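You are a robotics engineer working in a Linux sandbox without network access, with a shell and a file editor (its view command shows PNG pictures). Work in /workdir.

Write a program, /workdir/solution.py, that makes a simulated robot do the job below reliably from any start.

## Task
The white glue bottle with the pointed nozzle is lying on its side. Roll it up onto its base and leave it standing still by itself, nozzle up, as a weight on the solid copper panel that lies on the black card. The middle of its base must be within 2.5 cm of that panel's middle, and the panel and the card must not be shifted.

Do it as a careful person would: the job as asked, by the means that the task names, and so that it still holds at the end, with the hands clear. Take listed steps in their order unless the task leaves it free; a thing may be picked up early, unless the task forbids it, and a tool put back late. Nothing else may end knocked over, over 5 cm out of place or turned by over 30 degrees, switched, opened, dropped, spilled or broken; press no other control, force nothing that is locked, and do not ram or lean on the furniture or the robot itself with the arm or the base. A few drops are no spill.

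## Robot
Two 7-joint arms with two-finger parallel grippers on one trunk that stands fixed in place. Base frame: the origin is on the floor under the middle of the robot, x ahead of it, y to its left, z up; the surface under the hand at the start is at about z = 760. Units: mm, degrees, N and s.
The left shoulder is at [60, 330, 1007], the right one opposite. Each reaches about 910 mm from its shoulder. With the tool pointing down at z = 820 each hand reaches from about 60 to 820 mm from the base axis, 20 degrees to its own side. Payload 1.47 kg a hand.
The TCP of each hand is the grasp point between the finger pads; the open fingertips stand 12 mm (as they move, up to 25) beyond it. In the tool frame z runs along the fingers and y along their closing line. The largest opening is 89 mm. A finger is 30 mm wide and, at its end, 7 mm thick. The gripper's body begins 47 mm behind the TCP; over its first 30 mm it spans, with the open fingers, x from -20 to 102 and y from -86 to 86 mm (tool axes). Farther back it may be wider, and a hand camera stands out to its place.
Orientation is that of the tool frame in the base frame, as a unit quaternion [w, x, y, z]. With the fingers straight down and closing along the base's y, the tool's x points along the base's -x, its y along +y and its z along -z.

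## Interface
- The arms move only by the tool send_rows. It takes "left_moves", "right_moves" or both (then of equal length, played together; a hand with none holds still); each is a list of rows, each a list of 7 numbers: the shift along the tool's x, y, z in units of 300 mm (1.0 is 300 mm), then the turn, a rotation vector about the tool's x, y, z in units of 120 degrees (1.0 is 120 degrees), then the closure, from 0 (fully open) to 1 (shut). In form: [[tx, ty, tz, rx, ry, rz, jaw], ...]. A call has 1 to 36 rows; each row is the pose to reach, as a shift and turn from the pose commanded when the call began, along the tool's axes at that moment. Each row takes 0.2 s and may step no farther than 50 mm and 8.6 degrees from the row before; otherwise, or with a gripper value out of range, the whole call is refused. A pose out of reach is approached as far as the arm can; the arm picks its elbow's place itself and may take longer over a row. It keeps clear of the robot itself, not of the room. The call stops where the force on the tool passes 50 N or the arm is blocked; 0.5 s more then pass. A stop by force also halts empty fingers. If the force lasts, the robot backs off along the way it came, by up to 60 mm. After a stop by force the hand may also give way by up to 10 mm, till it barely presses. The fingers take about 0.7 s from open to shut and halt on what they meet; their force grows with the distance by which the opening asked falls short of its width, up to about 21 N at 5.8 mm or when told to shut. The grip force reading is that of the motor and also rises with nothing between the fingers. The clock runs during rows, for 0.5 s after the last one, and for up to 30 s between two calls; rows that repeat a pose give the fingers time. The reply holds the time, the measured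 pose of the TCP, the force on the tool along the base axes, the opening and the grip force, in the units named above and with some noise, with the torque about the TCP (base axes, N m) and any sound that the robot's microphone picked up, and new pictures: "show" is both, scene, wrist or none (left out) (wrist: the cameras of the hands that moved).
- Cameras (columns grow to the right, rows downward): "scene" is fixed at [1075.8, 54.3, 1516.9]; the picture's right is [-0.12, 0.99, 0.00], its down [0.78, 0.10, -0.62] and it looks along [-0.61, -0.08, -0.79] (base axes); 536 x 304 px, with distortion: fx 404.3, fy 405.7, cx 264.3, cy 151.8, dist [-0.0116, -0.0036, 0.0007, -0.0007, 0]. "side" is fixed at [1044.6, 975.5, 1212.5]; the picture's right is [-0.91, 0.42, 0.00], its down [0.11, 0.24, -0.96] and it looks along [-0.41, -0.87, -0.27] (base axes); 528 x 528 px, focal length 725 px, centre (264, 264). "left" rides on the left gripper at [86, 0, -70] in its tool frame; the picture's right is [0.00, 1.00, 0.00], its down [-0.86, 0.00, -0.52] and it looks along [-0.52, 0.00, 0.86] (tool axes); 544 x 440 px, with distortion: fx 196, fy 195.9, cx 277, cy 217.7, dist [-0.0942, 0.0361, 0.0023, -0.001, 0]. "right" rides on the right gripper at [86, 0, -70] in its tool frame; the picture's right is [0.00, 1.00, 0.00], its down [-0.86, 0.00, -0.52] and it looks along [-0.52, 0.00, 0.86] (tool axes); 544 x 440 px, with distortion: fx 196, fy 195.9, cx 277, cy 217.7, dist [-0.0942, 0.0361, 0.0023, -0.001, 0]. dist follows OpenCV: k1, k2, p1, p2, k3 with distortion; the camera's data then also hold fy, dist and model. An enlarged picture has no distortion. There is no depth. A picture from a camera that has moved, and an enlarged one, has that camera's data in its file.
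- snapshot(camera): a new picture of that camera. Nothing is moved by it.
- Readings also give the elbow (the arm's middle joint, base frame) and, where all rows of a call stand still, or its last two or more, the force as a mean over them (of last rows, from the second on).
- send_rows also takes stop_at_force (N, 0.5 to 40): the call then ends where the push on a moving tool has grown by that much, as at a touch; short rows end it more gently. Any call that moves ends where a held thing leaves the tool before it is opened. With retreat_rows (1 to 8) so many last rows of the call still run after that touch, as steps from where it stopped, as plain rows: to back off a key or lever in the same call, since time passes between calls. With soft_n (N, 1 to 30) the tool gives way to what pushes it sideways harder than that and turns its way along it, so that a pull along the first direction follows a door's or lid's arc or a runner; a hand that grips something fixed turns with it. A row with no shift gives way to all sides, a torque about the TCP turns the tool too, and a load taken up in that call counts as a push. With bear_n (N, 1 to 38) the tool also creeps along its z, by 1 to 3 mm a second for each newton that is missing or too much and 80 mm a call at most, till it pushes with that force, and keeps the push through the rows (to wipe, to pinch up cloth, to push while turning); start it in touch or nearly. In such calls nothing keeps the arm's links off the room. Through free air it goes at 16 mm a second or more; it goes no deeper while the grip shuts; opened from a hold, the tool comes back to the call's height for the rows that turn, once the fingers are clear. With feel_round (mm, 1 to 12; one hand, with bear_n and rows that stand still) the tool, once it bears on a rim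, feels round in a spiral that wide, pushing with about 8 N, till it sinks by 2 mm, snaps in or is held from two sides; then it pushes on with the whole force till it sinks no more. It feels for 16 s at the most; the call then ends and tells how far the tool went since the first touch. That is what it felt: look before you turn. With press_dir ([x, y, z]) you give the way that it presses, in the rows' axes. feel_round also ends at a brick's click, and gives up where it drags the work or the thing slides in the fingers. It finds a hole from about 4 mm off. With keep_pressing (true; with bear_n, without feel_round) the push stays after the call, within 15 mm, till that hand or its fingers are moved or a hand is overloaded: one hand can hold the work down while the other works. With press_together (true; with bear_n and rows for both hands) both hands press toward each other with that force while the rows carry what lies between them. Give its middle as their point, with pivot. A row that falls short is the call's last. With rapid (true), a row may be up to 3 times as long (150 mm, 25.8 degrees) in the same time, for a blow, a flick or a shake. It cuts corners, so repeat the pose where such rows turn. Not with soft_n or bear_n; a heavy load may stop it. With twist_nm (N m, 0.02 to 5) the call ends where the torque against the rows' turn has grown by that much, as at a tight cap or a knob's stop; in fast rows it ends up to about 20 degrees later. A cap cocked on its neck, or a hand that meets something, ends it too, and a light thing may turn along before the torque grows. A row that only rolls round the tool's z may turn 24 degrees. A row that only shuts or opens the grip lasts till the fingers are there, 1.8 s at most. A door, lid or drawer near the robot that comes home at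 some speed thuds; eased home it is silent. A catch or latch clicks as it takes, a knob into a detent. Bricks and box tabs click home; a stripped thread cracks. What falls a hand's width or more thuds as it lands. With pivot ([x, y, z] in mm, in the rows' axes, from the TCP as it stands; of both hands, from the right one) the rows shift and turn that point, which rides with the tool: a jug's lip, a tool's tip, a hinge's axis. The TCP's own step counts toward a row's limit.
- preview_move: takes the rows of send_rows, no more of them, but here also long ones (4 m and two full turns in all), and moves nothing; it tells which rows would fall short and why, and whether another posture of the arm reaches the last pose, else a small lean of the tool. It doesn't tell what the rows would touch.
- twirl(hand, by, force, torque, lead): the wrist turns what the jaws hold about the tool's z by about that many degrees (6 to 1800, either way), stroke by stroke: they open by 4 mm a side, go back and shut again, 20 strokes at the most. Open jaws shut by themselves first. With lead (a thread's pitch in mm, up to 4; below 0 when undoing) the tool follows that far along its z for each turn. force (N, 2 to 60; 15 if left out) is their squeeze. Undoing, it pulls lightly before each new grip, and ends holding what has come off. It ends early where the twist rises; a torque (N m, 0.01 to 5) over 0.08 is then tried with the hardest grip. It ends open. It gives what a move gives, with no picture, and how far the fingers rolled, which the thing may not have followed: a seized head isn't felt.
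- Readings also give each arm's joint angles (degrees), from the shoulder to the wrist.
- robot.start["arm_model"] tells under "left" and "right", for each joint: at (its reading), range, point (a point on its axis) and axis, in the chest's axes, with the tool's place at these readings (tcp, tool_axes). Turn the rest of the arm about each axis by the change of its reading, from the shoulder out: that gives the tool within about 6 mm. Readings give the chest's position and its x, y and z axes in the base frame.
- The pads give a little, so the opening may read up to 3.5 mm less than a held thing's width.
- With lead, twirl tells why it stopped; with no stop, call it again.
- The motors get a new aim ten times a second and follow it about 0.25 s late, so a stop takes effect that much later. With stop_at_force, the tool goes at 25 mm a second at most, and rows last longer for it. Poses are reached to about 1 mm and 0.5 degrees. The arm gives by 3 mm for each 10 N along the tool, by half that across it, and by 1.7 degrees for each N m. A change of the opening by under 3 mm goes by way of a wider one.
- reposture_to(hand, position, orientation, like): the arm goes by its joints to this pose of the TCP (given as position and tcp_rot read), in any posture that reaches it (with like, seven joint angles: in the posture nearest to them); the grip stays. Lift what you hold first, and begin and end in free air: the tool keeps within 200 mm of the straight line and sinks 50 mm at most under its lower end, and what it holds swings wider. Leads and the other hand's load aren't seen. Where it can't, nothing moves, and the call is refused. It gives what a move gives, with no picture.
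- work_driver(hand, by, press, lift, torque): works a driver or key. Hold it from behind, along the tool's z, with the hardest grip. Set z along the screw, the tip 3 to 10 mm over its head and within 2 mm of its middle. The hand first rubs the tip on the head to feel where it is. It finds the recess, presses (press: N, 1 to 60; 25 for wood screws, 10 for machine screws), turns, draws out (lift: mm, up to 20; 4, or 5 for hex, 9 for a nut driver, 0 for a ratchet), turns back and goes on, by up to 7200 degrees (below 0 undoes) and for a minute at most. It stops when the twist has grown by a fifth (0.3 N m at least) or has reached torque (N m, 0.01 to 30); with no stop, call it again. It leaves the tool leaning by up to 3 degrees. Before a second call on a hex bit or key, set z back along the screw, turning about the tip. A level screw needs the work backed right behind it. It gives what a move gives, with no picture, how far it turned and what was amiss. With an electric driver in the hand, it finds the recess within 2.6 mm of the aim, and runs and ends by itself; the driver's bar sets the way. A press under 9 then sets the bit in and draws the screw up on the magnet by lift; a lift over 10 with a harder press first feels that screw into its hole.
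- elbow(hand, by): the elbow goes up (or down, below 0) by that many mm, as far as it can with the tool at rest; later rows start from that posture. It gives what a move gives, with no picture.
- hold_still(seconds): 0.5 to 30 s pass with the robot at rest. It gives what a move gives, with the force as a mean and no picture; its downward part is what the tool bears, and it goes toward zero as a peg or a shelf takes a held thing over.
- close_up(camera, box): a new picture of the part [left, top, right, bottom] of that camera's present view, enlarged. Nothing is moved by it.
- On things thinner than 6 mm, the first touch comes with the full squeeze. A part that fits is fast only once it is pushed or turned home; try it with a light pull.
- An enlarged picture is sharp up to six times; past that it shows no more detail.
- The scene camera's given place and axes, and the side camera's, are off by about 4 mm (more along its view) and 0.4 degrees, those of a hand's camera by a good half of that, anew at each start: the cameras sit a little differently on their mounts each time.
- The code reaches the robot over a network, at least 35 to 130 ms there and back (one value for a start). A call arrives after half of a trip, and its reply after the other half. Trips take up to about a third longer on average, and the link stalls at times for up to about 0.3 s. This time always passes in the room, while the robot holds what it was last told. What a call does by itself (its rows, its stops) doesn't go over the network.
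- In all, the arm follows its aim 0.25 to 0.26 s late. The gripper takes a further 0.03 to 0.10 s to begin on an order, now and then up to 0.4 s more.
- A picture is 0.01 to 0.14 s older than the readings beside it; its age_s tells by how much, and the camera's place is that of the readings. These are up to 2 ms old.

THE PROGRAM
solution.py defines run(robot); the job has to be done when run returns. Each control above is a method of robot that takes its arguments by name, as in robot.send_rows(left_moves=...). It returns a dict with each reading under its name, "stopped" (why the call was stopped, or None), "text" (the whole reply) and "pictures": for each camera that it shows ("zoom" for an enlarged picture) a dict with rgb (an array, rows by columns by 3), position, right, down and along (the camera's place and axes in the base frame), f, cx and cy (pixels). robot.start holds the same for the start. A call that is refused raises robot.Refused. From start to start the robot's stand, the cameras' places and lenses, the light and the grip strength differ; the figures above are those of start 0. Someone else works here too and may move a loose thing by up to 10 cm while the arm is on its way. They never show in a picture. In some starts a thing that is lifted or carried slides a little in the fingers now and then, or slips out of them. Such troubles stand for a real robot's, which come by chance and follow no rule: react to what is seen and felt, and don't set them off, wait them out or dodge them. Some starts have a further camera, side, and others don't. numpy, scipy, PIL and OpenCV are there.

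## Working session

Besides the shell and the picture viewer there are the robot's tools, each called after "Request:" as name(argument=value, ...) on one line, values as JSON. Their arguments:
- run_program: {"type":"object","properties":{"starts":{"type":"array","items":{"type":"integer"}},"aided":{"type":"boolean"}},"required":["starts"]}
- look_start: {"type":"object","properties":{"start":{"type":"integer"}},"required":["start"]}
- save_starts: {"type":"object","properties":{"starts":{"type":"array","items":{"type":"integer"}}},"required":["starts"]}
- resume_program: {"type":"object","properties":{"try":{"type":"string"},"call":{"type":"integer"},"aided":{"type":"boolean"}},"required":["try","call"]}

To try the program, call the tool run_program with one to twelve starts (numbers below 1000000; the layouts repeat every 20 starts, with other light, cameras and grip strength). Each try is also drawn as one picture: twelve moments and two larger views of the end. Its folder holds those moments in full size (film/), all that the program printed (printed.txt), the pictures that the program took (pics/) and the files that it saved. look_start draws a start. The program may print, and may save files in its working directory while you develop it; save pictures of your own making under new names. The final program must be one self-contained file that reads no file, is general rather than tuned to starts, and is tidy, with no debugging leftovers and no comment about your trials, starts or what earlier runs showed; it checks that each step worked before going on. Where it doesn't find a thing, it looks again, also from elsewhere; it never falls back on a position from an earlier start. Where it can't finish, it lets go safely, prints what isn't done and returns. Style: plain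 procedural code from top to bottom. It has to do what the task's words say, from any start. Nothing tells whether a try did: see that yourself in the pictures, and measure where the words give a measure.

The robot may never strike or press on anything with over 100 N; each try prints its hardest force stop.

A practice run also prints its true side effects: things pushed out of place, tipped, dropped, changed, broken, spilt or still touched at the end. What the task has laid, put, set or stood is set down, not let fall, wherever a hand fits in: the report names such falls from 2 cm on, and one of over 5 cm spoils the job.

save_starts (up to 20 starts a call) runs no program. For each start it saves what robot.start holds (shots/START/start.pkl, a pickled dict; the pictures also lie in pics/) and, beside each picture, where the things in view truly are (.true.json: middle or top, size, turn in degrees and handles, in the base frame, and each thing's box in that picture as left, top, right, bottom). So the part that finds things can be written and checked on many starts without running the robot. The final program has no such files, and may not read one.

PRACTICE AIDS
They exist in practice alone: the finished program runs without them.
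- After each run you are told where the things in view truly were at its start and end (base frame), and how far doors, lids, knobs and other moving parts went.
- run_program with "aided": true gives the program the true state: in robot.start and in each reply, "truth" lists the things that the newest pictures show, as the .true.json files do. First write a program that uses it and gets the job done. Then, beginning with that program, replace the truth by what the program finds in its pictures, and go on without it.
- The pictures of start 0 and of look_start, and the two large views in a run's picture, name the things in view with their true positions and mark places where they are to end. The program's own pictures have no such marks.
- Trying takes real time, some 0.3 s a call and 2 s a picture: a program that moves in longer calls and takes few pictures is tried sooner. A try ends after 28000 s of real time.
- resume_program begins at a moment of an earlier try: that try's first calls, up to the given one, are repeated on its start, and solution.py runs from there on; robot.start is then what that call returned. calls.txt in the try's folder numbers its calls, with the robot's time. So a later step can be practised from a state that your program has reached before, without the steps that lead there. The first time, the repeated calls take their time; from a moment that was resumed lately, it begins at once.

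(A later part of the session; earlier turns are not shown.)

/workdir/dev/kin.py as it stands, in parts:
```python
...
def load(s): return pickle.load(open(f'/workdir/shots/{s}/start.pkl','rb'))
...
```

Request:
run_program(starts=[0,1,2,3,19,16], aided=true)

```text
start 0: the program ran to its end; ended at 56 s after 51 calls; force stops 0; side effects: none; picture: runs/003_start0/film.png
truly, at the start (base frame, mm): craft glue bottle middle [758.0, -145.0, 780.0], turned -99.0 degrees; copper spacer panel middle [637.0, 95.0, 766.0], turned -93.0 degrees; white background panel middle [665.0, -300.0, 760.0], turned -92.0 degrees; copper art deco frame middle [646.0, -4.0, 765.0], turned -95.0 degrees; cream greeting label middle [755.0, -285.0, 760.0], turned -87.0 degrees; black card panel middle [637.0, 97.0, 765.0], turned -94.0 degrees; cream card base middle [625.0, -455.0, 760.0], turned -88.0 degrees; long copper strip middle [674.0, 288.0, 765.0], turned 100.0 degrees; tweezer leg middle [818.0, -118.0, 771.0], turned to -0.0 degrees (shut 0.0, open 4.0); steel craft tweezers middle [816.0, -122.0, 768.0], turned -122.0 degrees; kraft gift tag middle [755.0, -385.0, 760.0], turned -94.0 degrees; short copper strip middle [680.0, 312.0, 766.0], turned 68.0 degrees; glass craft mat middle [741.0, 97.0, 762.0], turned -90.0 degrees; red ink pad lid middle [850.0, -290.0, 774.0], turned -90.0 degrees; red ink pad middle [850.0, -290.0, 767.0], turned -90.0 degrees
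truly, at the end (base frame, mm): craft glue bottle middle [637.0, 95.0, 823.0], turned -79.0 degrees; copper spacer panel middle [637.0, 95.0, 766.0], turned -93.0 degrees; black card panel middle [637.0, 97.0, 765.0], turned -94.0 degrees; copper art deco frame middle [646.0, -4.0, 765.0], turned -95.0 degrees; glass craft mat middle [741.0, 97.0, 762.0], turned -90.0 degrees; long copper strip middle [674.0, 288.0, 765.0], turned 100.0 degrees; clear glue cap middle [777.0, 211.0, 781.0], turned -90.0 degrees; short copper strip middle [680.0, 312.0, 766.0], turned 68.0 degrees; copper tree base middle [830.0, 160.0, 766.0], turned -63.0 degrees; wide copper tree tier middle [835.0, 172.0, 765.0], turned -30.0 degrees; copper tree top middle [852.0, 144.0, 765.0], turned -63.0 degrees; tweezer leg middle [818.0, -118.0, 771.0], turned to -0.0 degrees (shut 0.0, open 4.0); steel craft tweezers middle [816.0, -122.0, 768.0], turned -122.0 degrees; copper offcut middle [813.0, 305.0, 766.0], turned 70.0 degrees; copper offcut middle [839.0, 299.0, 767.0], turned -95.0 degrees; copper offcut middle [832.0, 316.0, 765.0], turned 90.0 degrees
truly, parts that move: tweezer leg turns from 0 (shut) to 4 (open) degrees: -0 at the start, -0 to -0 on the way, -0 at the end
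ies on the row's line, as far along as the tool got"]
LOOK bt [468.0, -144.0, 775.0] -98.0 90 [759.0, 792.0] in tool [-3.8  0.3  2.4]
GO [ 467. -144.  791.] 35.6 [466.3, -143.6, 790.8] w 88.6 0.1 F [0.6, -0.2, -0.4] [31.5, 45.1, -20.8, 87.8, 27.4, 94.9, -170.5] None []
GO [ 467. -144.  791.] 37.1 [467.5, -143.6, 790.7] w 40.4 20.3 F [-0.2, 0.4, 0.0] [31.4, 45.3, -20.8, 87.4, 27.4, 95.1, -170.4] None []
LOOK bg [468.0, -144.0, 776.0] -98.0 90 [759.0, 792.0] in tool [-10.8  -0.2  10. ]
GO [ 467. -144.  811.] 38.1 [467.1, -144.9, 810.3] w 40.4 21.1 F [0.2, 0.5, 0.3] [31.2, 43.1, -20.8, 87.6, 26.6, 96.8, -169.8] None []
LOOK lift2 [468.0, -145.0, 795.0] -98.0 90 [779.0, 812.0] in tool [-11.4   0.1  10.2]
GO [ 467. -144.  844.] 42.4 [466.3, -144.1, 845.3] w 40.4 20.8 F [0.3, 0.2, -1.0] [58.7, -0.8, -28.8, 147.8, -100.8, 26.9, -48.6] None []
LOOK up [481.0, -146.0, 846.0] -98.0 1 [789.0, 903.0] in tool [-11.    0.3  10. ]
GO [513.  73. 847.] 45.6 [514.4, 71.9, 847.0] w 40.4 20.5 F [0.0, -0.2, -0.8] [66.2, 24.7, -24.8, 117.5, -82.4, 15.3, -66.0] None []
LOOK near [529.0, 74.0, 848.0] -79.0 0 [790.0, 905.0] in tool [-11.1  -0.4   9.7]
GO [623.  93. 847.] 47.9 [624.0, 93.5, 847.2] w 40.4 21.1 F [0.8, 0.2, -0.7] [50.9, 38.2, -16.6, 97.7, -64.9, 12.8, -88.2] None []
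LOOK over [639.0, 96.0, 848.0] -79.0 0 [791.0, 905.0] in tool [-11.3  -0.1  10.2]
GO [623.  93. 830.] 49.4 [622.4, 93.2, 830.4] w 40.4 20.4 F [0.3, -0.5, -0.6] [51.9, 40.3, -18.2, 97.2, -67.2, 11.1, -85.1] None []
GO [623.  93. 810.] 52.1 [622.7, 91.8, 822.1] w 40.4 20.8 F [0.6, 0.1, 0.6] [52.5, 41.4, -19.2, 96.9, -68.7, 10.2, -83.0] stopped in row 11 (right hand): the force on the tool changed by as much as was asked; the commanded pose now lies on the row's line, as far along as the tool got ["stopped in row 11 (right hand): the force on the tool changed by as much as was asked; the commanded pose now lies on the row's line, as far along as the tool got"]
LOOK down [638.0, 94.0, 823.0] -79.0 0 [766.0, 880.0] in tool [-11.5  -0.6  10.3]
GO [623.  92. 822.] 53.1 [622.7, 91.8, 822.0] w 53.4 0.0 F [-0.1, -0.1, -0.5] [52.5, 41.4, -19.2, 97.0, -68.6, 10.2, -83.1] None []
GO [623.  92. 822.] 54.3 [622.5, 91.5, 823.1] w 88.9 0.0 F [0.0, -0.6, -0.4] [52.5, 41.1, -19.2, 97.1, -68.6, 10.3, -83.1] None []
GO [553.  79. 893.] 56.0 [553.5, 79.0, 892.3] w 88.9 0.1 F [-0.1, 0.2, -0.4] [57.5, 23.1, -18.1, 112.6, -69.7, 16.7, -83.8] None []
LOOK end [637.0, 95.0, 823.0] -79.0 0 [766.0, 880.0] in tool [-10.9   0.9 109.1]

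start 1: the program ran to its end; ended at 21 s after 21 calls; force stops 0; side effects: glue bottle was lifted, not slid; picture: runs/003_start1/film.png
truly, at the start (base frame, mm): craft glue bottle middle [808.0, -195.0, 780.0], turned -99.0 degrees; copper spacer panel middle [687.0, 45.0, 766.0], turned -93.0 degrees; black card panel middle [687.0, 47.0, 765.0], turned -94.0 degrees
truly, at the end (base frame, mm): craft glue bottle middle [710.0, -171.0, 780.0], turned -95.0 degrees; copper spacer panel middle [687.0, 45.0, 766.0], turned -93.0 degrees; copper art deco frame middle [696.0, -54.0, 765.0], turned -95.0 degrees; white background panel middle [715.0, -350.0, 760.0], turned -92.0 degrees; black card panel middle [687.0, 47.0, 765.0], turned -94.0 degrees; tweezer leg middle [868.0, -168.0, 771.0], turned to -0.0 degrees (shut 0.0, open 4.0); steel craft tweezers middle [866.0, -172.0, 768.0], turned -122.0 degrees; cream greeting label middle [805.0, -335.0, 760.0], turned -87.0 degrees; glass craft mat middle [791.0, 47.0, 762.0], turned -90.0 degrees; crumpled purple tape middle [920.0, -138.0, 768.0], turned -90.0 degrees; kraft gift tag middle [805.0, -435.0, 760.0], turned -94.0 degrees; red ink pad lid middle [900.0, -340.0, 774.0], turned -90.0 degrees; red ink pad middle [900.0, -340.0, 767.0], turned -90.0 degrees; cream card base middle [675.0, -505.0, 760.0], turned -88.0 degrees; notched copper card remnant middle [968.0, -57.0, 765.0], turned -103.0 degrees; copper tree base middle [880.0, 110.0, 766.0], turned -63.0 degrees
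truly, parts that move: tweezer leg turns from 0 (shut) to 4 (open) degrees: -0 at the start, -0 to -0 on the way, -0 at the end
GO [ 330  430 1050] 3.1 [330.0, 430.9, 1050.1] w 88.5 0.1 F [0.3, -0.4, 0.4] [20.8, -44.8, -28.3, 135.3, -19.4, 85.9, -153.9] None []
GO [620 -60 920] 6.7 [620.2, -59.8, 920.7] w 88.7 0.0 F [0.2, -0.3, 0.3] [26.0, 31.9, -0.3, 80.8, 0.1, 67.1, -145.2] None []
LOOK a0 [808.0, -195.0, 780.0] -99.0 90 [764.0, 797.0] in tool [-206.2 -104.3  141.3]
GO [ 789. -192.  835.] 9.1 [788.9, -191.5, 834.7] w 88.7 0.1 F [0.6, -0.4, -0.5] [15.1, 50.3, -4.2, 70.8, -6.5, 40.8, -154.1] None []
LOOK ah [727.0, -177.0, 780.0] -96.0 90 [764.0, 797.0] in tool [78.2  5.2 30. ]
GO [ 708. -175.  835.] 10.6 [708.0, -175.0, 835.5] w 88.7 0.1 F [0.2, -0.2, -0.8] [18.2, 34.7, -4.1, 98.0, -9.9, 28.7, -150.9] None []
LOOK ah [727.0, -177.0, 780.0] -96.0 90 [764.0, 797.0] in tool [ 1.4 -0.2 58.7]
GO [ 708. -175.  794.] 13.0 [708.5, -174.9, 793.9] w 88.7 0.0 F [1.2, -0.3, 0.3] [17.7, 39.4, -3.8, 97.3, -10.6, 25.3, -150.0] None []
GO [ 708. -175.  770.] 15.5 [708.6, -174.7, 781.7] w 88.7 0.1 F [-0.1, -0.2, -0.1] [18.1, 40.7, -4.3, 97.6, -11.1, 23.4, -148.8] stopped in row 10 (right hand): the force on the tool changed by as much as was asked; the commanded pose now lies on the row's line, as far along as the tool got ["stopped in row 10 (right hand): the force on the tool changed by as much as was asked; the commanded pose now lies on the row's line, as far along as the tool got"]
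LOOK at [727.0, -177.0, 780.0] -96.0 90 [764.0, 797.0] in tool [-16.8  -0.2   7.9]
GO [ 709. -175.  796.] 16.4 [707.5, -175.2, 795.5] w 88.7 0.1 F [0.1, 0.1, 0.3] [17.9, 38.9, -3.9, 98.0, -11.2, 24.8, -149.0] None []
GO [ 709. -175.  796.] 17.6 [709.3, -174.4, 797.0] w 40.3 28.0 F [0.0, 0.2, 0.6] [17.9, 39.1, -3.9, 97.6, -11.2, 24.9, -148.9] None []
LOOK ag [727.0, -176.0, 781.0] -95.0 90 [764.0, 797.0] in tool [-11.2   0.3  21.1]
GO [ 709. -175.  821.] 18.7 [708.3, -175.2, 820.2] w 40.3 27.8 F [0.1, -0.2, -0.4] [17.3, 36.5, -3.1, 97.3, -11.0, 28.3, -149.7] None []
LOOK lift [726.0, -177.0, 804.0] -95.0 91 [787.0, 821.0] in tool [-11.3   0.1  21.3]
GO [ 450. -140.  821.] 20.7 [606.0, -160.1, 820.1] w 0.0 22.3 F [-0.1, 0.6, -0.1] [24.5, 21.9, -6.4, 121.1, -18.4, 20.0, -137.7] stopped in row 7 (right hand): the held thing left the tool; the commanded pose is now the measured one ['stopped in row 7 (right hand): the held thing left the tool; the commanded pose is now the measured one']
LOOK carried [710.0, -171.0, 780.0] -95.0 90 [764.0, 797.0] in tool [-84.7   2.1  73.2]

start 2: the program ran to its end; ended at 56 s after 54 calls; force stops 0; side effects: black card was pushed out of place; picture: runs/003_start2/film.png
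truly, at the start (base frame, mm): craft glue bottle middle [808.0, -145.0, 780.0], turned -99.0 degrees; copper spacer panel middle [687.0, 95.0, 766.0], turned -93.0 degrees; white background panel middle [715.0, -300.0, 760.0], turned -92.0 degrees; cream card base middle [675.0, -455.0, 760.0], turned -88.0 degrees; cream greeting label middle [805.0, -285.0, 760.0], turned -87.0 degrees; black card panel middle [687.0, 97.0, 765.0], turned -94.0 degrees; copper art deco frame middle [696.0, -4.0, 765.0], turned -95.0 degrees; kraft gift tag middle [805.0, -385.0, 760.0], turned -94.0 degrees; long copper strip middle [724.0, 288.0, 765.0], turned 100.0 degrees
truly, at the end (base frame, mm): craft glue bottle middle [682.0, 94.0, 823.0], turned -70.0 degrees; copper spacer panel middle [740.0, 104.0, 766.0], turned -93.0 degrees; copper art deco frame middle [696.0, -4.0, 765.0], turned -95.0 degrees; black card panel middle [741.0, 106.0, 765.0], turned -94.0 degrees; glass craft mat middle [791.0, 97.0, 762.0], turned -90.0 degrees; long copper strip middle [724.0, 288.0, 765.0], turned 100.0 degrees; clear glue cap middle [827.0, 211.0, 781.0], turned -90.0 degrees; short copper strip middle [730.0, 312.0, 766.0], turned 68.0 degrees; narrow copper tree tier middle [879.0, 163.0, 766.0], turned -43.0 degrees; copper tree base middle [880.0, 160.0, 766.0], turned -63.0 degrees; wide copper tree tier middle [885.0, 172.0, 765.0], turned -30.0 degrees; copper tree top middle [902.0, 144.0, 765.0], turned -63.0 degrees; tweezer leg middle [868.0, -118.0, 771.0], turned to -0.0 degrees (shut 0.0, open 4.0); steel craft tweezers middle [866.0, -122.0, 768.0], turned -122.0 degrees; copper offcut middle [863.0, 305.0, 766.0], turned 70.0 degrees; crumpled purple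 tape middle [920.0, -88.0, 768.0], turned -90.0 degrees
truly, parts that move: tweezer leg turns from 0 (shut) to 4 (open) degrees: -0 at the start, -0 to -0 on the way, -0 at the end
8.3 [468.2, -140.2, 791.0] w 40.2 27.7 F [0.0, 0.2, 0.8] [1.3, 45.0, 19.0, 88.2, 6.0, 89.3, -154.7] None []
LOOK bg [468.0, -140.0, 776.0] -97.0 90 [759.0, 792.0] in tool [-10.5   0.1  10.7]
GO [ 468. -140.  811.] 39.4 [468.0, -141.1, 809.9] w 40.2 27.6 F [-0.3, -0.2, -1.9] [1.1, 43.0, 19.4, 88.2, 6.2, 91.2, -153.9] None []
LOOK lift2 [468.0, -141.0, 795.0] -97.0 90 [779.0, 811.0] in tool [-10.5   0.2  10.6]
GO [ 468. -140.  844.] 43.7 [468.2, -139.4, 844.3] w 40.2 28.0 F [0.1, -0.5, -0.4] [13.6, 0.2, 17.3, 147.0, -99.6, 27.6, -48.4] None []
LOOK up [472.0, -140.0, 823.0] -91.0 10 [764.0, 882.0] in tool [12.4 -0.1 17.7]
GO [563.  73. 847.] 46.8 [561.5, 73.1, 845.8] w 40.2 27.7 F [0.6, 0.2, -1.3] [21.7, 30.0, 22.0, 109.7, -92.9, 29.5, -71.7] None []
LOOK near [564.0, 74.0, 822.0] -70.0 7 [763.0, 881.0] in tool [14.9  0.5 18.7]
GO [673.  93. 847.] 49.2 [674.5, 92.6, 848.1] w 40.2 27.7 F [0.3, -0.3, 0.3] [20.1, 46.1, 21.5, 85.6, -83.4, 28.9, -90.8] None []
LOOK over [677.0, 93.0, 824.0] -71.0 7 [765.0, 883.0] in tool [15.3  0.  18.8]
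GO [673.  93. 830.] 50.3 [674.2, 92.3, 848.0] w 40.2 27.6 F [-0.3, -0.5, 1.4] [20.1, 46.0, 21.4, 85.7, -83.5, 28.8, -90.6] stopped in row 1 (right hand): the force on the tool changed by as much as was asked; the commanded pose now lies on the row's line, as far along as the tool got ["stopped in row 1 (right hand): the force on the tool changed by as much as was asked; the commanded pose now lies on the row's line, as far along as the tool got"]
GO [673.  93. 810.] 51.8 [673.3, 92.0, 847.9] w 40.2 27.6 F [-0.5, 0.1, 0.6] [20.2, 45.9, 21.3, 85.9, -83.6, 28.7, -90.4] stopped in row 5 (right hand): the force on the tool changed by as much as was asked; the commanded pose now lies on the row's line, as far along as the tool got ["stopped in row 5 (right hand): the force on the tool changed by as much as was asked; the commanded pose now lies on the row's line, as far along as the tool got"]
LOOK down [676.0, 93.0, 824.0] -70.0 7 [765.0, 883.0] in tool [14.9  0.6 18.9]
GO [673.  92. 848.] 53.1 [674.1, 92.6, 848.0] w 53.3 0.1 F [-0.1, -0.1, 0.1] [20.2, 46.1, 21.3, 85.6, -83.5, 28.8, -90.6] None []
GO [673.  92. 848.] 54.4 [673.2, 92.0, 847.0] w 88.9 0.0 F [-0.4, -0.9, -0.4] [20.2, 46.0, 21.2, 85.9, -83.7, 28.7, -90.3] None []
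GO [604.  80. 919.] 56.1 [604.0, 78.8, 919.8] w 88.9 0.0 F [-0.5, 0.6, -0.2] [18.0, 27.9, 25.0, 102.9, -77.9, 30.1, -90.1] None []
LOOK end [682.0, 94.0, 823.0] -70.0 0 [766.0, 880.0] in tool [ 12.4   1.7 124.6]

start 3: the program ran to its end; ended at 60 s after 54 calls; force stops 0; side effects: none; picture: runs/003_start3/film.png
truly, at the start (base frame, mm): craft glue bottle middle [758.0, -145.0, 780.0], turned -99.0 degrees; copper spacer panel middle [637.0, 95.0, 766.0], turned -93.0 degrees; white background panel middle [665.0, -300.0, 760.0], turned -92.0 degrees; black card panel middle [637.0, 97.0, 765.0], turned -94.0 degrees; long copper strip middle [674.0, 288.0, 765.0], turned 100.0 degrees; short copper strip middle [680.0, 312.0, 766.0], turned 68.0 degrees; copper art deco frame middle [646.0, -4.0, 765.0], turned -95.0 degrees; cream greeting label middle [755.0, -285.0, 760.0], turned -87.0 degrees; cream card base middle [625.0, -455.0, 760.0], turned -88.0 degrees; clear glue cap middle [777.0, 211.0, 781.0], turned -90.0 degrees; glass craft mat middle [741.0, 97.0, 762.0], turned -90.0 degrees; kraft gift tag middle [755.0, -385.0, 760.0], turned -94.0 degrees; tweezer leg middle [818.0, -118.0, 771.0], turned to -0.0 degrees (shut 0.0, open 4.0); steel craft tweezers middle [816.0, -122.0, 768.0], turned -122.0 degrees; red ink pad lid middle [850.0, -290.0, 774.0], turned -90.0 degrees; red ink pad middle [850.0, -290.0, 767.0], turned -90.0 degrees
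truly, at the end (base frame, mm): craft glue bottle middle [638.0, 95.0, 823.0], turned -79.0 degrees; copper spacer panel middle [637.0, 95.0, 766.0], turned -94.0 degrees; black card panel middle [637.0, 97.0, 765.0], turned -94.0 degrees; copper art deco frame middle [646.0, -4.0, 765.0], turned -95.0 degrees; glass craft mat middle [741.0, 97.0, 762.0], turned -90.0 degrees; long copper strip middle [674.0, 288.0, 765.0], turned 100.0 degrees; clear glue cap middle [777.0, 211.0, 781.0], turned -90.0 degrees; short copper strip middle [680.0, 312.0, 766.0], turned 68.0 degrees; copper tree base middle [830.0, 160.0, 766.0], turned -63.0 degrees; copper tree top middle [852.0, 144.0, 765.0], turned -63.0 degrees; tweezer leg middle [818.0, -118.0, 771.0], turned to -0.0 degrees (shut 0.0, open 4.0); steel craft tweezers middle [816.0, -122.0, 768.0], turned -122.0 degrees; copper offcut middle [813.0, 305.0, 766.0], turned 70.0 degrees; crumpled purple tape middle [870.0, -88.0, 768.0], turned -90.0 degrees; copper offcut middle [848.0, 310.0, 767.0], turned 117.0 degrees; notched copper card remnant middle [918.0, -7.0, 765.0], turned -103.0 degrees
truly, parts that move: tweezer leg turns from 0 (shut) to 4 (open) degrees: -0 at the start, -0 to -0 on the way, -0 at the end
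mmanded pose now lies on the row's line, as far along as the tool got"]
LOOK bt [469.0, -143.0, 775.0] -99.0 90 [759.0, 792.0] in tool [-3.6  0.4  2.3]
GO [ 468. -143.  791.] 38.3 [468.0, -142.9, 791.0] w 88.8 0.1 F [0.2, 0.5, 0.0] [-5.9, 46.6, 27.7, 89.2, 1.2, 88.4, -150.1] None []
GO [ 468. -143.  791.] 39.6 [468.0, -143.0, 790.8] w 40.4 27.6 F [0.1, -0.1, 0.8] [-5.9, 46.7, 27.7, 89.0, 1.2, 88.5, -150.1] None []
LOOK bg [469.0, -143.0, 776.0] -99.0 90 [759.0, 792.0] in tool [-11.2   0.2   9.8]
GO [ 468. -143.  811.] 40.8 [467.0, -143.1, 810.4] w 40.4 27.7 F [0.0, -0.6, -0.4] [-6.4, 44.6, 28.4, 89.2, 1.8, 90.4, -149.8] None []
LOOK lift2 [468.0, -143.0, 795.0] -98.0 90 [779.0, 812.0] in tool [-11.6   0.3  10.2]
GO [ 468. -143.  844.] 45.3 [468.3, -143.2, 843.4] w 40.4 27.9 F [-0.2, -0.8, -1.6] [2.4, 0.0, 27.7, 147.3, -100.5, 26.9, -48.6] None []
LOOK up [483.0, -146.0, 845.0] -98.0 1 [787.0, 902.0] in tool [-11.7  -0.5   9.5]
GO [513.  73. 847.] 48.6 [514.2, 72.1, 848.1] w 40.4 27.8 F [-0.6, 0.0, -1.1] [15.3, 26.3, 33.1, 117.5, -96.6, 35.3, -65.6] None []
LOOK near [529.0, 74.0, 849.0] -80.0 0 [792.0, 907.0] in tool [-11.1  -0.6  10. ]
GO [623.  93. 847.] 51.2 [623.3, 92.9, 846.3] w 40.4 27.6 F [0.3, 0.4, -1.1] [15.3, 41.3, 29.8, 95.9, -91.4, 33.4, -82.2] None []
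LOOK over [638.0, 96.0, 847.0] -79.0 1 [790.0, 905.0] in tool [-11.2   0.5  10.1]
GO [623.  93. 830.] 52.8 [623.5, 93.1, 830.8] w 40.4 27.9 F [0.2, -0.2, -0.2] [16.1, 42.9, 28.8, 95.4, -93.6, 33.0, -80.1] None []
GO [623.  93. 810.] 55.8 [623.2, 92.9, 821.9] w 40.4 28.3 F [0.2, -0.1, 0.1] [16.7, 43.8, 28.0, 95.2, -95.9, 32.7, -77.6] stopped in row 12 (right hand): the force on the tool changed by as much as was asked; the commanded pose now lies on the row's line, as far along as the tool got ["stopped in row 12 (right hand): the force on the tool changed by as much as was asked; the commanded pose now lies on the row's line, as far along as the tool got"]
LOOK down [638.0, 96.0, 823.0] -79.0 0 [766.0, 880.0] in tool [-11.4   0.5  10. ]
GO [623.  93. 822.] 57.0 [623.2, 92.9, 821.9] w 52.6 0.1 F [0.7, 0.5, -0.2] [16.7, 43.8, 28.0, 95.2, -95.9, 32.7, -77.6] None []
GO [623.  93. 822.] 58.2 [623.2, 93.0, 821.9] w 88.7 0.1 F [0.8, 0.4, 0.5] [16.8, 43.8, 28.0, 95.1, -95.6, 33.2, -77.4] None []
GO [553.  80. 892.] 60.0 [553.4, 78.1, 891.8] w 88.7 0.0 F [0.5, 0.0, -0.1] [13.9, 25.7, 32.3, 111.4, -87.5, 33.0, -78.1] None []
LOOK end [638.0, 95.0, 823.0] -79.0 0 [766.0, 880.0] in tool [-11.9   1.8 109.7]

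start 19: the program ran to its end; ended at 67 s after 57 calls; force stops 0; side effects: none; picture: runs/003_start19/film.png
truly, at the start (base frame, mm): craft glue bottle middle [808.0, -145.0, 780.0], turned -99.0 degrees; copper spacer panel middle [687.0, 95.0, 766.0], turned -93.0 degrees; black card panel middle [687.0, 97.0, 765.0], turned -94.0 degrees; copper art deco frame middle [696.0, -4.0, 765.0], turned -95.0 degrees; glass craft mat middle [791.0, 97.0, 762.0], turned -90.0 degrees
truly, at the end (base frame, mm): craft glue bottle middle [689.0, 95.0, 823.0], turned -79.0 degrees; copper spacer panel middle [687.0, 95.0, 766.0], turned -93.0 degrees; black card panel middle [687.0, 97.0, 765.0], turned -94.0 degrees; copper art deco frame middle [696.0, -4.0, 765.0], turned -95.0 degrees; glass craft mat middle [791.0, 97.0, 762.0], turned -90.0 degrees; long copper strip middle [724.0, 288.0, 765.0], turned 100.0 degrees; clear glue cap middle [827.0, 211.0, 781.0], turned -90.0 degrees; copper tree base middle [880.0, 160.0, 766.0], turned -63.0 degrees; tweezer leg middle [868.0, -118.0, 771.0], turned to -0.0 degrees (shut 0.0, open 4.0); steel craft tweezers middle [866.0, -122.0, 768.0], turned -122.0 degrees; copper offcut middle [863.0, 305.0, 766.0], turned 70.0 degrees; copper offcut middle [898.0, 310.0, 767.0], turned 117.0 degrees; notched copper card remnant middle [968.0, -7.0, 765.0], turned -103.0 degrees; white background panel middle [715.0, -300.0, 760.0], turned -92.0 degrees; copper offcut middle [915.0, 327.0, 766.0], turned -78.0 degrees; copper offcut middle [904.0, 348.0, 766.0], turned 46.0 degrees
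truly, parts that move: tweezer leg turns from 0 (shut) to 4 (open) degrees: -0 at the start, -0 to -0 on the way, -0 at the end
mmanded pose now lies on the row's line, as far along as the tool got"]
LOOK bt [470.0, -143.0, 775.0] -100.0 90 [759.0, 792.0] in tool [-3.6 -0.1  2.3]
GO [ 469. -143.  791.] 44.6 [468.5, -142.5, 790.5] w 88.8 0.0 F [0.3, 0.3, -0.3] [5.5, 43.7, 12.3, 88.9, 10.8, 89.2, -156.6] None []
GO [ 469. -143.  791.] 46.3 [470.1, -142.5, 791.2] w 40.3 28.2 F [1.0, 0.3, -0.9] [5.5, 43.8, 12.3, 88.6, 10.8, 89.3, -156.5] None []
LOOK bg [470.0, -143.0, 776.0] -99.0 90 [759.0, 792.0] in tool [-10.8  -0.5  10.7]
GO [ 469. -143.  811.] 47.5 [467.9, -142.9, 809.9] w 40.3 28.0 F [0.1, 0.6, -0.6] [5.1, 41.6, 12.7, 89.2, 11.1, 90.9, -156.0] None []
LOOK lift2 [467.0, -143.0, 794.0] -99.0 90 [778.0, 811.0] in tool [-10.6  -0.3  11.8]
GO [ 469. -143.  844.] 52.1 [470.8, -142.7, 844.6] w 40.3 28.0 F [-0.3, -0.4, -0.6] [19.6, 0.2, 10.2, 146.8, -99.6, 26.6, -49.7] None []
LOOK up [486.0, -145.0, 844.0] -98.0 1 [787.0, 901.0] in tool [-10.5   0.1  11.3]
GO [563.  73. 847.] 55.6 [561.9, 73.2, 846.6] w 40.3 27.0 F [-0.5, 0.1, -0.9] [26.7, 29.1, 16.1, 109.8, -92.4, 27.0, -70.2] None []
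LOOK near [577.0, 76.0, 846.0] -79.0 1 [789.0, 903.0] in tool [-10.4   0.1  11.3]
GO [673.  93. 847.] 58.1 [673.3, 92.1, 846.2] w 40.3 28.4 F [0.0, -0.5, -0.9] [23.2, 45.3, 16.9, 85.9, -80.3, 26.6, -91.1] None []
LOOK over [689.0, 95.0, 846.0] -79.0 1 [789.0, 903.0] in tool [-11.2   0.2  11.4]
GO [673.  93. 830.] 59.7 [673.5, 92.2, 830.4] w 40.3 27.5 F [0.1, 0.3, -2.2] [24.0, 46.9, 15.7, 85.3, -82.4, 25.9, -88.8] None []
GO [673.  93. 810.] 62.7 [673.5, 92.9, 823.3] w 40.3 27.8 F [0.3, 0.2, 1.5] [24.4, 47.7, 15.2, 84.9, -83.3, 25.6, -87.7] stopped in row 11 (right hand): the force on the tool changed by as much as was asked; the commanded pose now lies on the row's line, as far along as the tool got ["stopped in row 11 (right hand): the force on the tool changed by as much as was asked; the commanded pose now lies on the row's line, as far along as the tool got"]
LOOK down [689.0, 95.0, 823.0] -79.0 1 [766.0, 880.0] in tool [-10.9  -0.6  11.3]
GO [674.  93. 823.] 63.9 [673.5, 92.9, 823.4] w 53.3 0.0 F [-0.1, 0.9, 0.8] [24.2, 47.7, 15.2, 85.0, -83.4, 25.1, -88.0] None []
GO [674.  93. 823.] 65.2 [673.5, 93.0, 823.4] w 88.4 0.1 F [0.5, 0.2, 0.1] [24.4, 47.7, 15.2, 84.9, -83.2, 25.6, -87.7] None []
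GO [604.  81. 894.] 66.8 [602.8, 79.7, 893.8] w 88.4 0.0 F [0.4, 0.0, -0.3] [23.9, 29.5, 17.9, 102.9, -79.9, 27.6, -85.6] None []
LOOK end [689.0, 95.0, 823.0] -79.0 0 [766.0, 880.0] in tool [-11.6   0.9 112. ]

start 16: the program ran to its end; ended at 59 s after 54 calls; force stops 0; side effects: none; picture: runs/003_start16/film.png
truly, at the start (base frame, mm): craft glue bottle middle [808.0, -145.0, 780.0], turned -99.0 degrees; copper spacer panel middle [687.0, 95.0, 766.0], turned -93.0 degrees; white background panel middle [715.0, -300.0, 760.0], turned -92.0 degrees; cream card base middle [675.0, -455.0, 760.0], turned -88.0 degrees; cream greeting label middle [805.0, -285.0, 760.0], turned -87.0 degrees; kraft gift tag middle [805.0, -385.0, 760.0], turned -94.0 degrees; red ink pad lid middle [900.0, -290.0, 774.0], turned -90.0 degrees; red ink pad middle [900.0, -290.0, 767.0], turned -90.0 degrees; copper art deco frame middle [696.0, -4.0, 765.0], turned -95.0 degrees; black card panel middle [687.0, 97.0, 765.0], turned -94.0 degrees; green ink pad lid middle [900.0, -390.0, 774.0], turned -90.0 degrees; tweezer leg middle [868.0, -118.0, 771.0], turned to -0.0 degrees (shut 0.0, open 4.0); green ink pad middle [900.0, -390.0, 767.0], turned -90.0 degrees; steel craft tweezers middle [866.0, -122.0, 768.0], turned -122.0 degrees; short lamp head middle [808.0, -275.0, 1336.0], turned to 0.0 degrees (shut -60.0, open 60.0); long copper strip middle [724.0, 288.0, 765.0], turned 100.0 degrees
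truly, at the end (base frame, mm): craft glue bottle middle [688.0, 97.0, 823.0], turned -81.0 degrees; copper spacer panel middle [687.0, 95.0, 766.0], turned -93.0 degrees; black card panel middle [687.0, 97.0, 765.0], turned -94.0 degrees; copper art deco frame middle [696.0, -4.0, 765.0], turned -95.0 degrees; glass craft mat middle [791.0, 97.0, 762.0], turned -90.0 degrees; long copper strip middle [724.0, 288.0, 765.0], turned 100.0 degrees; clear glue cap middle [827.0, 211.0, 781.0], turned -90.0 degrees; short copper strip middle [730.0, 312.0, 766.0], turned 68.0 degrees; narrow copper tree tier middle [879.0, 163.0, 766.0], turned -43.0 degrees; copper tree base middle [880.0, 160.0, 766.0], turned -63.0 degrees; wide copper tree tier middle [885.0, 172.0, 765.0], turned -30.0 degrees; copper tree top middle [902.0, 144.0, 765.0], turned -63.0 degrees; tweezer leg middle [868.0, -118.0, 771.0], turned to -0.0 degrees (shut 0.0, open 4.0); steel craft tweezers middle [866.0, -122.0, 768.0], turned -122.0 degrees; copper offcut middle [863.0, 305.0, 766.0], turned 70.0 degrees; crumpled purple tape middle [920.0, -88.0, 768.0], turned -90.0 degrees
truly, parts that move: tweezer leg turns from 0 (shut) to 4 (open) degrees: -0 at the start, -0 to -0 on the way, -0 at the end; short lamp head turns from -60 (shut) to 60 (open) degrees: 0 at the start, 0 to 0 on the way, 0 at the end
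e now lies on the row's line, as far along as the tool got"]
LOOK bt [469.0, -143.0, 775.0] -99.0 90 [759.0, 792.0] in tool [-4.1  0.4  2.2]
GO [ 468. -143.  791.] 38.4 [468.1, -143.2, 790.6] w 88.6 0.1 F [-0.3, -0.5, 0.1] [20.3, 43.1, -6.5, 88.6, 20.5, 91.6, -164.8] None []
GO [ 468. -143.  791.] 39.7 [467.6, -143.0, 791.1] w 40.4 27.9 F [0.6, -0.2, 0.5] [20.3, 43.1, -6.3, 88.4, 20.2, 91.8, -164.7] None []
LOOK bg [469.0, -143.0, 776.0] -99.0 90 [759.0, 792.0] in tool [-11.7   0.2   9.7]
GO [ 468. -143.  811.] 40.7 [467.4, -143.3, 810.9] w 40.4 27.8 F [1.1, 0.0, -1.4] [20.0, 41.0, -6.2, 88.5, 20.1, 93.6, -163.8] None []
LOOK lift2 [469.0, -144.0, 795.0] -100.0 90 [779.0, 812.0] in tool [-12.4  -0.4  10.1]
GO [ 468. -143.  844.] 45.0 [468.3, -143.0, 844.5] w 40.4 27.8 F [0.5, 0.1, -0.7] [40.5, -0.1, -10.3, 147.3, -99.5, 26.9, -49.1] None []
LOOK up [484.0, -146.0, 846.0] -100.0 1 [788.0, 903.0] in tool [-12.4  -0.4  10.2]
GO [563.  73. 847.] 48.1 [561.5, 72.9, 846.4] w 40.4 27.7 F [-0.5, -0.6, -0.1] [45.5, 28.2, -5.9, 109.9, -85.2, 18.9, -71.0] None []
LOOK near [577.0, 76.0, 848.0] -81.0 0 [791.0, 905.0] in tool [-12.3   0.3  10.1]
GO [673.  93. 847.] 50.4 [673.3, 92.8, 847.8] w 40.4 27.8 F [-0.1, 0.4, -0.9] [35.4, 43.7, -0.3, 87.0, -68.7, 18.8, -94.1] None []
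LOOK over [689.0, 96.0, 849.0] -81.0 0 [792.0, 907.0] in tool [-12.1   0.4  10.5]
GO [673.  93. 830.] 51.9 [673.2, 92.7, 829.5] w 40.4 27.5 F [-0.2, 1.5, -0.3] [35.8, 45.8, -1.2, 86.1, -69.8, 17.6, -92.3] None []
GO [673.  93. 810.] 54.8 [673.2, 93.2, 821.6] w 40.4 27.8 F [-0.2, -0.1, 0.2] [36.3, 46.7, -1.9, 85.7, -70.8, 17.2, -90.8] stopped in row 12 (right hand): the force on the tool changed by as much as was asked; the commanded pose now lies on the row's line, as far along as the tool got ["stopped in row 12 (right hand): the force on the tool changed by as much as was asked; the commanded pose now lies on the row's line, as far along as the tool got"]
LOOK down [689.0, 96.0, 823.0] -81.0 1 [766.0, 880.0] in tool [-12.4  -0.   10.3]
GO [673.  93. 822.] 55.9 [673.2, 93.2, 821.4] w 54.1 0.0 F [0.2, 0.1, 0.0] [36.3, 46.7, -1.9, 85.7, -70.8, 17.2, -90.8] None []
GO [673.  93. 822.] 57.0 [673.3, 93.3, 821.6] w 88.9 0.1 F [-0.7, -0.6, 0.4] [36.4, 46.7, -2.2, 85.7, -71.2, 16.8, -90.1] None []
GO [604.  81. 892.] 59.0 [603.3, 80.7, 892.4] w 88.9 0.0 F [-0.1, -0.5, 0.2] [38.8, 28.5, -0.7, 103.5, -71.3, 20.2, -88.9] None []
LOOK end [688.0, 97.0, 823.0] -81.0 0 [766.0, 880.0] in tool [-12.2   0.9 110. ]
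```

```bash
cd /workdir; for s in 0 2 3 19 16; do echo == $s; grep LOOK runs/003_start$s/printed.txt; done; grep GO runs/003_start2/printed.txt | cut -c1-150; python3 - <<'E'
import pickle,sys
from PIL import Image,ImageDraw
S=pickle.load(open('/workdir/runs/003_start2/shots.pkl','rb'))
sel=[s for s in S if s['name'] in('ag','carried','bh','bg','lift2','up','near','over','end')][-9:]
M=Image.new('RGB',(544*3,440*3))
for k,s in enumerate(sel):
    i=Image.fromarray(s['pics']['right']['rgb']);ImageDraw.Draw(i).text((3,3),s['name'],fill=(255,255,0));M.paste(i,((k%3)*544,(k//3)*440))
M.save('/tmp/a.png')
E
```

```text
== 0
LOOK a0 [758.0, -145.0, 780.0] -99.0 90 [764.0, 797.0] in tool [-150.4  -63.7  139.4]
LOOK ah [758.0, -145.0, 780.0] -99.0 90 [764.0, 797.0] in tool [ 1.2 -0.3 59.2]
LOOK at [758.0, -145.0, 780.0] -99.0 90 [764.0, 797.0] in tool [-16.3  -0.3   7.7]
LOOK ag [759.0, -145.0, 781.0] -98.0 90 [764.0, 797.0] in tool [-12.1  -0.2  21.5]
LOOK lift [758.0, -146.0, 804.0] -98.0 90 [788.0, 821.0] in tool [-12.4  -1.3  21.6]
LOOK carried [469.0, -142.0, 805.0] -98.0 91 [788.0, 822.0] in tool [-11.3  -0.2  21.6]
LOOK b0 [468.0, -144.0, 775.0] -98.0 90 [759.0, 792.0] in tool [ 4.  -0.3 64.3]
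LOOK bh [468.0, -144.0, 775.0] -98.0 90 [759.0, 792.0] in tool [-39.4   0.1  38.8]
LOOK bt [468.0, -144.0, 775.0] -98.0 90 [759.0, 792.0] in tool [-3.8  0.3  2.4]
LOOK bg [468.0, -144.0, 776.0] -98.0 90 [759.0, 792.0] in tool [-10.8  -0.2  10. ]
LOOK lift2 [468.0, -145.0, 795.0] -98.0 90 [779.0, 812.0] in tool [-11.4   0.1  10.2]
LOOK up [481.0, -146.0, 846.0] -98.0 1 [789.0, 903.0] in tool [-11.    0.3  10. ]
LOOK near [529.0, 74.0, 848.0] -79.0 0 [790.0, 905.0] in tool [-11.1  -0.4   9.7]
LOOK over [639.0, 96.0, 848.0] -79.0 0 [791.0, 905.0] in tool [-11.3  -0.1  10.2]
LOOK down [638.0, 94.0, 823.0] -79.0 0 [766.0, 880.0] in tool [-11.5  -0.6  10.3]
LOOK end [637.0, 95.0, 823.0] -79.0 0 [766.0, 880.0] in tool [-10.9   0.9 109.1]
== 2
LOOK a0 [808.0, -145.0, 780.0] -99.0 90 [764.0, 797.0] in tool [-196.8  -51.   138. ]
LOOK ah [745.0, -86.0, 780.0] -65.0 90 [764.0, 797.0] in tool [66.8 48.4 39. ]
LOOK ah [745.0, -86.0, 780.0] -65.0 90 [764.0, 797.0] in tool [ 3.2  0.3 54.9]
LOOK at [745.0, -86.0, 780.0] -65.0 90 [764.0, 797.0] in tool [-18.1  -1.    8.5]
LOOK ag [745.0, -85.0, 781.0] -64.0 90 [764.0, 797.0] in tool [-13.8  -0.3  21.4]
LOOK lift [744.0, -84.0, 806.0] -64.0 90 [790.0, 823.0] in tool [-13.5  -0.3  21.9]
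LOOK carried [470.0, -144.0, 804.0] -98.0 90 [786.0, 821.0] in tool [-13.    1.3  21.4]
LOOK b0 [469.0, -141.0, 775.0] -98.0 90 [759.0, 792.0] in tool [ 2.6  0.2 64.9]
LOOK bh [469.0, -141.0, 775.0] -98.0 90 [759.0, 792.0] in tool [-41.9   0.9  40.3]
LOOK bt [469.0, -141.0, 775.0] -98.0 90 [759.0, 792.0] in tool [-4.2 -0.5  2.2]
LOOK bg [468.0, -140.0, 776.0] -97.0 90 [759.0, 792.0] in tool [-10.5   0.1  10.7]
LOOK lift2 [468.0, -141.0, 795.0] -97.0 90 [779.0, 811.0] in tool [-10.5   0.2  10.6]
LOOK up [472.0, -140.0, 823.0] -91.0 10 [764.0, 882.0] in tool [12.4 -0.1 17.7]
LOOK near [564.0, 74.0, 822.0] -70.0 7 [763.0, 881.0] in tool [14.9  0.5 18.7]
LOOK over [677.0, 93.0, 824.0] -71.0 7 [765.0, 883.0] in tool [15.3  0.  18.8]
LOOK down [676.0, 93.0, 824.0] -70.0 7 [765.0, 883.0] in tool [14.9  0.6 18.9]
LOOK end [682.0, 94.0, 823.0] -70.0 0 [766.0, 880.0] in tool [ 12.4   1.7 124.6]
== 3
LOOK a0 [758.0, -145.0, 780.0] -99.0 90 [764.0, 797.0] in tool [-149.1  -62.6  141.1]
LOOK ah [681.0, -81.0, 780.0] -57.0 90 [764.0, 797.0] in tool [82.5 51.3 29.1]
LOOK ah [681.0, -81.0, 780.0] -57.0 90 [764.0, 797.0] in tool [-0.1  0.4 57.9]
LOOK at [681.0, -81.0, 780.0] -57.0 90 [764.0, 797.0] in tool [-17.2  -0.1   7.8]
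LOOK ag [682.0, -81.0, 781.0] -57.0 90 [764.0, 797.0] in tool [-12.2   0.1  21.4]
LOOK lift [680.0, -81.0, 804.0] -57.0 90 [788.0, 820.0] in tool [-12.5  -0.5  21.6]
LOOK carried [470.0, -143.0, 805.0] -99.0 91 [789.0, 822.0] in tool [-12.2   0.4  22. ]
LOOK b0 [469.0, -143.0, 775.0] -99.0 90 [759.0, 792.0] in tool [ 2.8  0.4 64.9]
LOOK bh [469.0, -143.0, 775.0] -99.0 90 [759.0, 792.0] in tool [-39.   -0.7  39. ]
LOOK bt [469.0, -143.0, 775.0] -99.0 90 [759.0, 792.0] in tool [-3.6  0.4  2.3]
LOOK bg [469.0, -143.0, 776.0] -99.0 90 [759.0, 792.0] in tool [-11.2   0.2   9.8]
LOOK lift2 [468.0, -143.0, 795.0] -98.0 90 [779.0, 812.0] in tool [-11.6   0.3  10.2]
LOOK up [483.0, -146.0, 845.0] -98.0 1 [787.0, 902.0] in tool [-11.7  -0.5   9.5]
LOOK near [529.0, 74.0, 849.0] -80.0 0 [792.0, 907.0] in tool [-11.1  -0.6  10. ]
LOOK over [638.0, 96.0, 847.0] -79.0 1 [790.0, 905.0] in tool [-11.2   0.5  10.1]
LOOK down [638.0, 96.0, 823.0] -79.0 0 [766.0, 880.0] in tool [-11.4   0.5  10. ]
LOOK end [638.0, 95.0, 823.0] -79.0 0 [766.0, 880.0] in tool [-11.9   1.8 109.7]
== 19
LOOK a0 [808.0, -145.0, 780.0] -99.0 90 [764.0, 797.0] in tool [-198.7  -55.1  139. ]
LOOK ah [746.0, -135.0, 780.0] -98.0 90 [764.0, 797.0] in tool [60.6 -0.5 38.3]
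LOOK ah [735.0, -133.0, 780.0] -98.0 90 [764.0, 797.0] in tool [11.5  1.8 53.9]
LOOK ah [735.0, -133.0, 780.0] -98.0 90 [764.0, 797.0] in tool [ 1.5 -0.2 57.8]
LOOK at [735.0, -133.0, 780.0] -98.0 90 [764.0, 797.0] in tool [-17.3   0.2   8.2]
LOOK ag [735.0, -134.0, 781.0] -99.0 90 [764.0, 797.0] in tool [-12.7  -0.3  21. ]
LOOK lift [735.0, -134.0, 805.0] -99.0 90 [788.0, 821.0] in tool [-12.4  -0.1  21.4]
LOOK carried [468.0, -142.0, 806.0] -100.0 91 [789.0, 822.0] in tool [-12.4  -0.2  21.7]
LOOK b0 [470.0, -143.0, 775.0] -100.0 90 [759.0, 792.0] in tool [ 4.   0.4 64.4]
LOOK bh [470.0, -143.0, 775.0] -100.0 90 [759.0, 792.0] in tool [-40.1   0.4  38.1]
LOOK bt [470.0, -143.0, 775.0] -100.0 90 [759.0, 792.0] in tool [-3.6 -0.1  2.3]
LOOK bg [470.0, -143.0, 776.0] -99.0 90 [759.0, 792.0] in tool [-10.8  -0.5  10.7]
LOOK lift2 [467.0, -143.0, 794.0] -99.0 90 [778.0, 811.0] in tool [-10.6  -0.3  11.8]
LOOK up [486.0, -145.0, 844.0] -98.0 1 [787.0, 901.0] in tool [-10.5   0.1  11.3]
LOOK near [577.0, 76.0, 846.0] -79.0 1 [789.0, 903.0] in tool [-10.4   0.1  11.3]
LOOK over [689.0, 95.0, 846.0] -79.0 1 [789.0, 903.0] in tool [-11.2   0.2  11.4]
LOOK down [689.0, 95.0, 823.0] -79.0 1 [766.0, 880.0] in tool [-10.9  -0.6  11.3]
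LOOK end [689.0, 95.0, 823.0] -79.0 0 [766.0, 880.0] in tool [-11.6   0.9 112. ]
== 16
LOOK a0 [808.0, -145.0, 780.0] -99.0 90 [764.0, 797.0] in tool [-198.4  -53.   138.6]
LOOK ah [738.0, -121.0, 780.0] -95.0 90 [764.0, 797.0] in tool [67.7 12.2 34.2]
LOOK ah [738.0, -121.0, 780.0] -95.0 90 [764.0, 797.0] in tool [ 2.1  1.  58.3]
LOOK at [738.0, -121.0, 780.0] -95.0 90 [764.0, 797.0] in tool [-17.    0.2   7.9]
LOOK ag [737.0, -121.0, 781.0] -95.0 90 [764.0, 797.0] in tool [-12.2   0.2  21. ]
LOOK lift [738.0, -122.0, 804.0] -95.0 90 [788.0, 821.0] in tool [-12.1  -0.1  22. ]
LOOK carried [468.0, -142.0, 804.0] -99.0 91 [787.0, 821.0] in tool [-12.1  -0.1  21.5]
LOOK b0 [469.0, -143.0, 775.0] -99.0 90 [759.0, 792.0] in tool [ 1.8  0.  64.9]
LOOK bh [469.0, -143.0, 775.0] -99.0 90 [759.0, 792.0] in tool [-39.   -0.7  39.6]
LOOK bt [469.0, -143.0, 775.0] -99.0 90 [759.0, 792.0] in tool [-4.1  0.4  2.2]
LOOK bg [469.0, -143.0, 776.0] -99.0 90 [759.0, 792.0] in tool [-11.7   0.2   9.7]
LOOK lift2 [469.0, -144.0, 795.0] -100.0 90 [779.0, 812.0] in tool [-12.4  -0.4  10.1]
LOOK up [484.0, -146.0, 846.0] -100.0 1 [788.0, 903.0] in tool [-12.4  -0.4  10.2]
LOOK near [577.0, 76.0, 848.0] -81.0 0 [791.0, 905.0] in tool [-12.3   0.3  10.1]
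LOOK over [689.0, 96.0, 849.0] -81.0 0 [792.0, 907.0] in tool [-12.1   0.4  10.5]
LOOK down [689.0, 96.0, 823.0] -81.0 1 [766.0, 880.0] in tool [-12.4  -0.   10.3]
LOOK end [688.0, 97.0, 823.0] -81.0 0 [766.0, 880.0] in tool [-12.2   0.9 110. ]
GO [ 330  430 1050] 2.6 [330.1, 432.0, 1051.1] w 88.7 0.1 F [0.5, 0.3, 0.5] [19.7, -44.5, -27.8, 135.3, -18.9, 85.8, -154.7] None []
GO [620 -60 920] 6.4 [622.6, -63.0, 918.8] w 89.0 0.1 F [0.1, -0.5, 1.2] [29.1, 32.5, -5.2, 80.2, 3.1, 67.5, -147.1] None []
GO [ 789. -142.  835.] 8.5 [785.9, -141.4, 839.9] w 89.0 0.1 F [-0.4, -0.1, 0.0] [23.1, 52.6, -10.5, 66.6, -1.3, 43.3, -152.1] None []
GO [728. -94. 835.] 10.6 [730.6, -93.2, 832.6] w 89.0 0.0 F [0.5, -0.4, 1.0] [3.5, 44.6, 19.9, 84.8, -19.0, 33.4, -175.6] None []
GO [728. -94. 794.] 12.9 [726.7, -94.8, 793.0] w 89.0 0.1 F [-0.5, 0.1, 1.0] [-0.1, 49.2, 24.2, 85.3, -28.0, 30.9, -169.8] None []
GO [728. -94. 770.] 15.6 [726.5, -93.5, 781.8] w 89.0 0.7 F [0.7, -0.7, 0.6] [-1.6, 51.2, 26.4, 84.7, -32.2, 30.8, -167.3] stopped in row 10 (right ha
GO [726. -94. 796.] 16.4 [727.7, -94.9, 796.4] w 89.0 0.0 F [0.2, 0.2, -0.8] [-2.3, 49.9, 27.3, 84.8, -31.5, 32.2, -168.0] None []
GO [726. -94. 796.] 17.8 [726.5, -93.3, 796.4] w 40.5 27.8 F [0.3, 0.5, -0.6] [-2.2, 49.7, 27.2, 85.1, -31.6, 32.1, -167.6] None []
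GO [726. -94. 821.] 18.9 [725.6, -92.2, 822.0] w 40.5 27.7 F [1.4, 0.0, -0.6] [-3.0, 47.2, 28.7, 85.2, -30.5, 34.6, -168.2] None []
GO [ 450. -140.  821.] 22.3 [450.6, -142.1, 819.8] w 40.0 27.4 F [0.3, -0.6, -0.3] [6.9, 2.2, 19.3, 146.9, -39.6, 19.1, -108.7] None []
GO [ 450. -140.  799.] 23.9 [450.8, -138.9, 798.8] w 40.0 27.1 F [0.2, 0.8, -1.0] [7.8, 6.5, 17.2, 145.9, -51.6, 16.6, -98.0] None []
GO [ 450. -140.  782.] 26.2 [448.2, -138.8, 793.0] w 40.0 27.4 F [1.2, 0.0, 0.3] [8.2, 7.4, 16.6, 145.9, -54.4, 16.0, -95.4] stopped in row 9 (right h
GO [ 448. -139.  793.] 27.4 [448.6, -138.7, 792.8] w 88.8 0.1 F [0.4, 0.3, 0.0] [8.1, 7.5, 16.8, 145.7, -53.2, 16.4, -96.5] None []
GO [ 448. -139.  838.] 28.4 [449.0, -138.3, 836.7] w 88.8 0.0 F [-0.9, 0.0, 0.7] [7.1, -1.1, 20.3, 147.6, -35.1, 20.1, -111.8] None []
GO [ 468. -141.  830.] 31.2 [467.8, -141.9, 833.1] w 88.8 0.2 F [0.3, -0.4, 0.7] [0.9, 40.6, 19.1, 88.1, 7.6, 93.6, -154.0] None []
GO [ 468. -141.  789.] 33.7 [466.3, -140.3, 787.7] w 88.8 0.0 F [0.5, -0.2, -0.2] [1.6, 44.8, 18.6, 89.0, 6.3, 88.6, -154.3] None []
GO [ 468. -141.  765.] 36.0 [467.7, -140.3, 779.5] w 88.8 0.0 F [-0.1, -1.0, 1.0] [1.7, 46.0, 18.6, 88.5, 5.7, 88.0, -154.6] stopped in row 8 (right h
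GO [ 468. -140.  791.] 36.8 [467.7, -141.0, 790.3] w 88.8 0.0 F [-0.6, 0.3, -0.5] [1.5, 44.8, 18.8, 88.5, 5.9, 89.1, -154.4] None []
GO [ 468. -140.  791.] 38.3 [468.2, -140.2, 791.0] w 40.2 27.7 F [0.0, 0.2, 0.8] [1.3, 45.0, 19.0, 88.2, 6.0, 89.3, -154.7] None []
GO [ 468. -140.  811.] 39.4 [468.0, -141.1, 809.9] w 40.2 27.6 F [-0.3, -0.2, -1.9] [1.1, 43.0, 19.4, 88.2, 6.2, 91.2, -153.9] None []
GO [ 468. -140.  844.] 43.7 [468.2, -139.4, 844.3] w 40.2 28.0 F [0.1, -0.5, -0.4] [13.6, 0.2, 17.3, 147.0, -99.6, 27.6, -48.4] None []
GO [563.  73. 847.] 46.8 [561.5, 73.1, 845.8] w 40.2 27.7 F [0.6, 0.2, -1.3] [21.7, 30.0, 22.0, 109.7, -92.9, 29.5, -71.7] None []
GO [673.  93. 847.] 49.2 [674.5, 92.6, 848.1] w 40.2 27.7 F [0.3, -0.3, 0.3] [20.1, 46.1, 21.5, 85.6, -83.4, 28.9, -90.8] None []
GO [673.  93. 830.] 50.3 [674.2, 92.3, 848.0] w 40.2 27.6 F [-0.3, -0.5, 1.4] [20.1, 46.0, 21.4, 85.7, -83.5, 28.8, -90.6] stopped in row 1 (right han
GO [673.  93. 810.] 51.8 [673.3, 92.0, 847.9] w 40.2 27.6 F [-0.5, 0.1, 0.6] [20.2, 45.9, 21.3, 85.9, -83.6, 28.7, -90.4] stopped in row 5 (right hand
GO [673.  92. 848.] 53.1 [674.1, 92.6, 848.0] w 53.3 0.1 F [-0.1, -0.1, 0.1] [20.2, 46.1, 21.3, 85.6, -83.5, 28.8, -90.6] None []
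GO [673.  92. 848.] 54.4 [673.2, 92.0, 847.0] w 88.9 0.0 F [-0.4, -0.9, -0.4] [20.2, 46.0, 21.2, 85.9, -83.7, 28.7, -90.3] None []
GO [604.  80. 919.] 56.1 [604.0, 78.8, 919.8] w 88.9 0.0 F [-0.5, 0.6, -0.2] [18.0, 27.9, 25.0, 102.9, -77.9, 30.1, -90.1] None []
```

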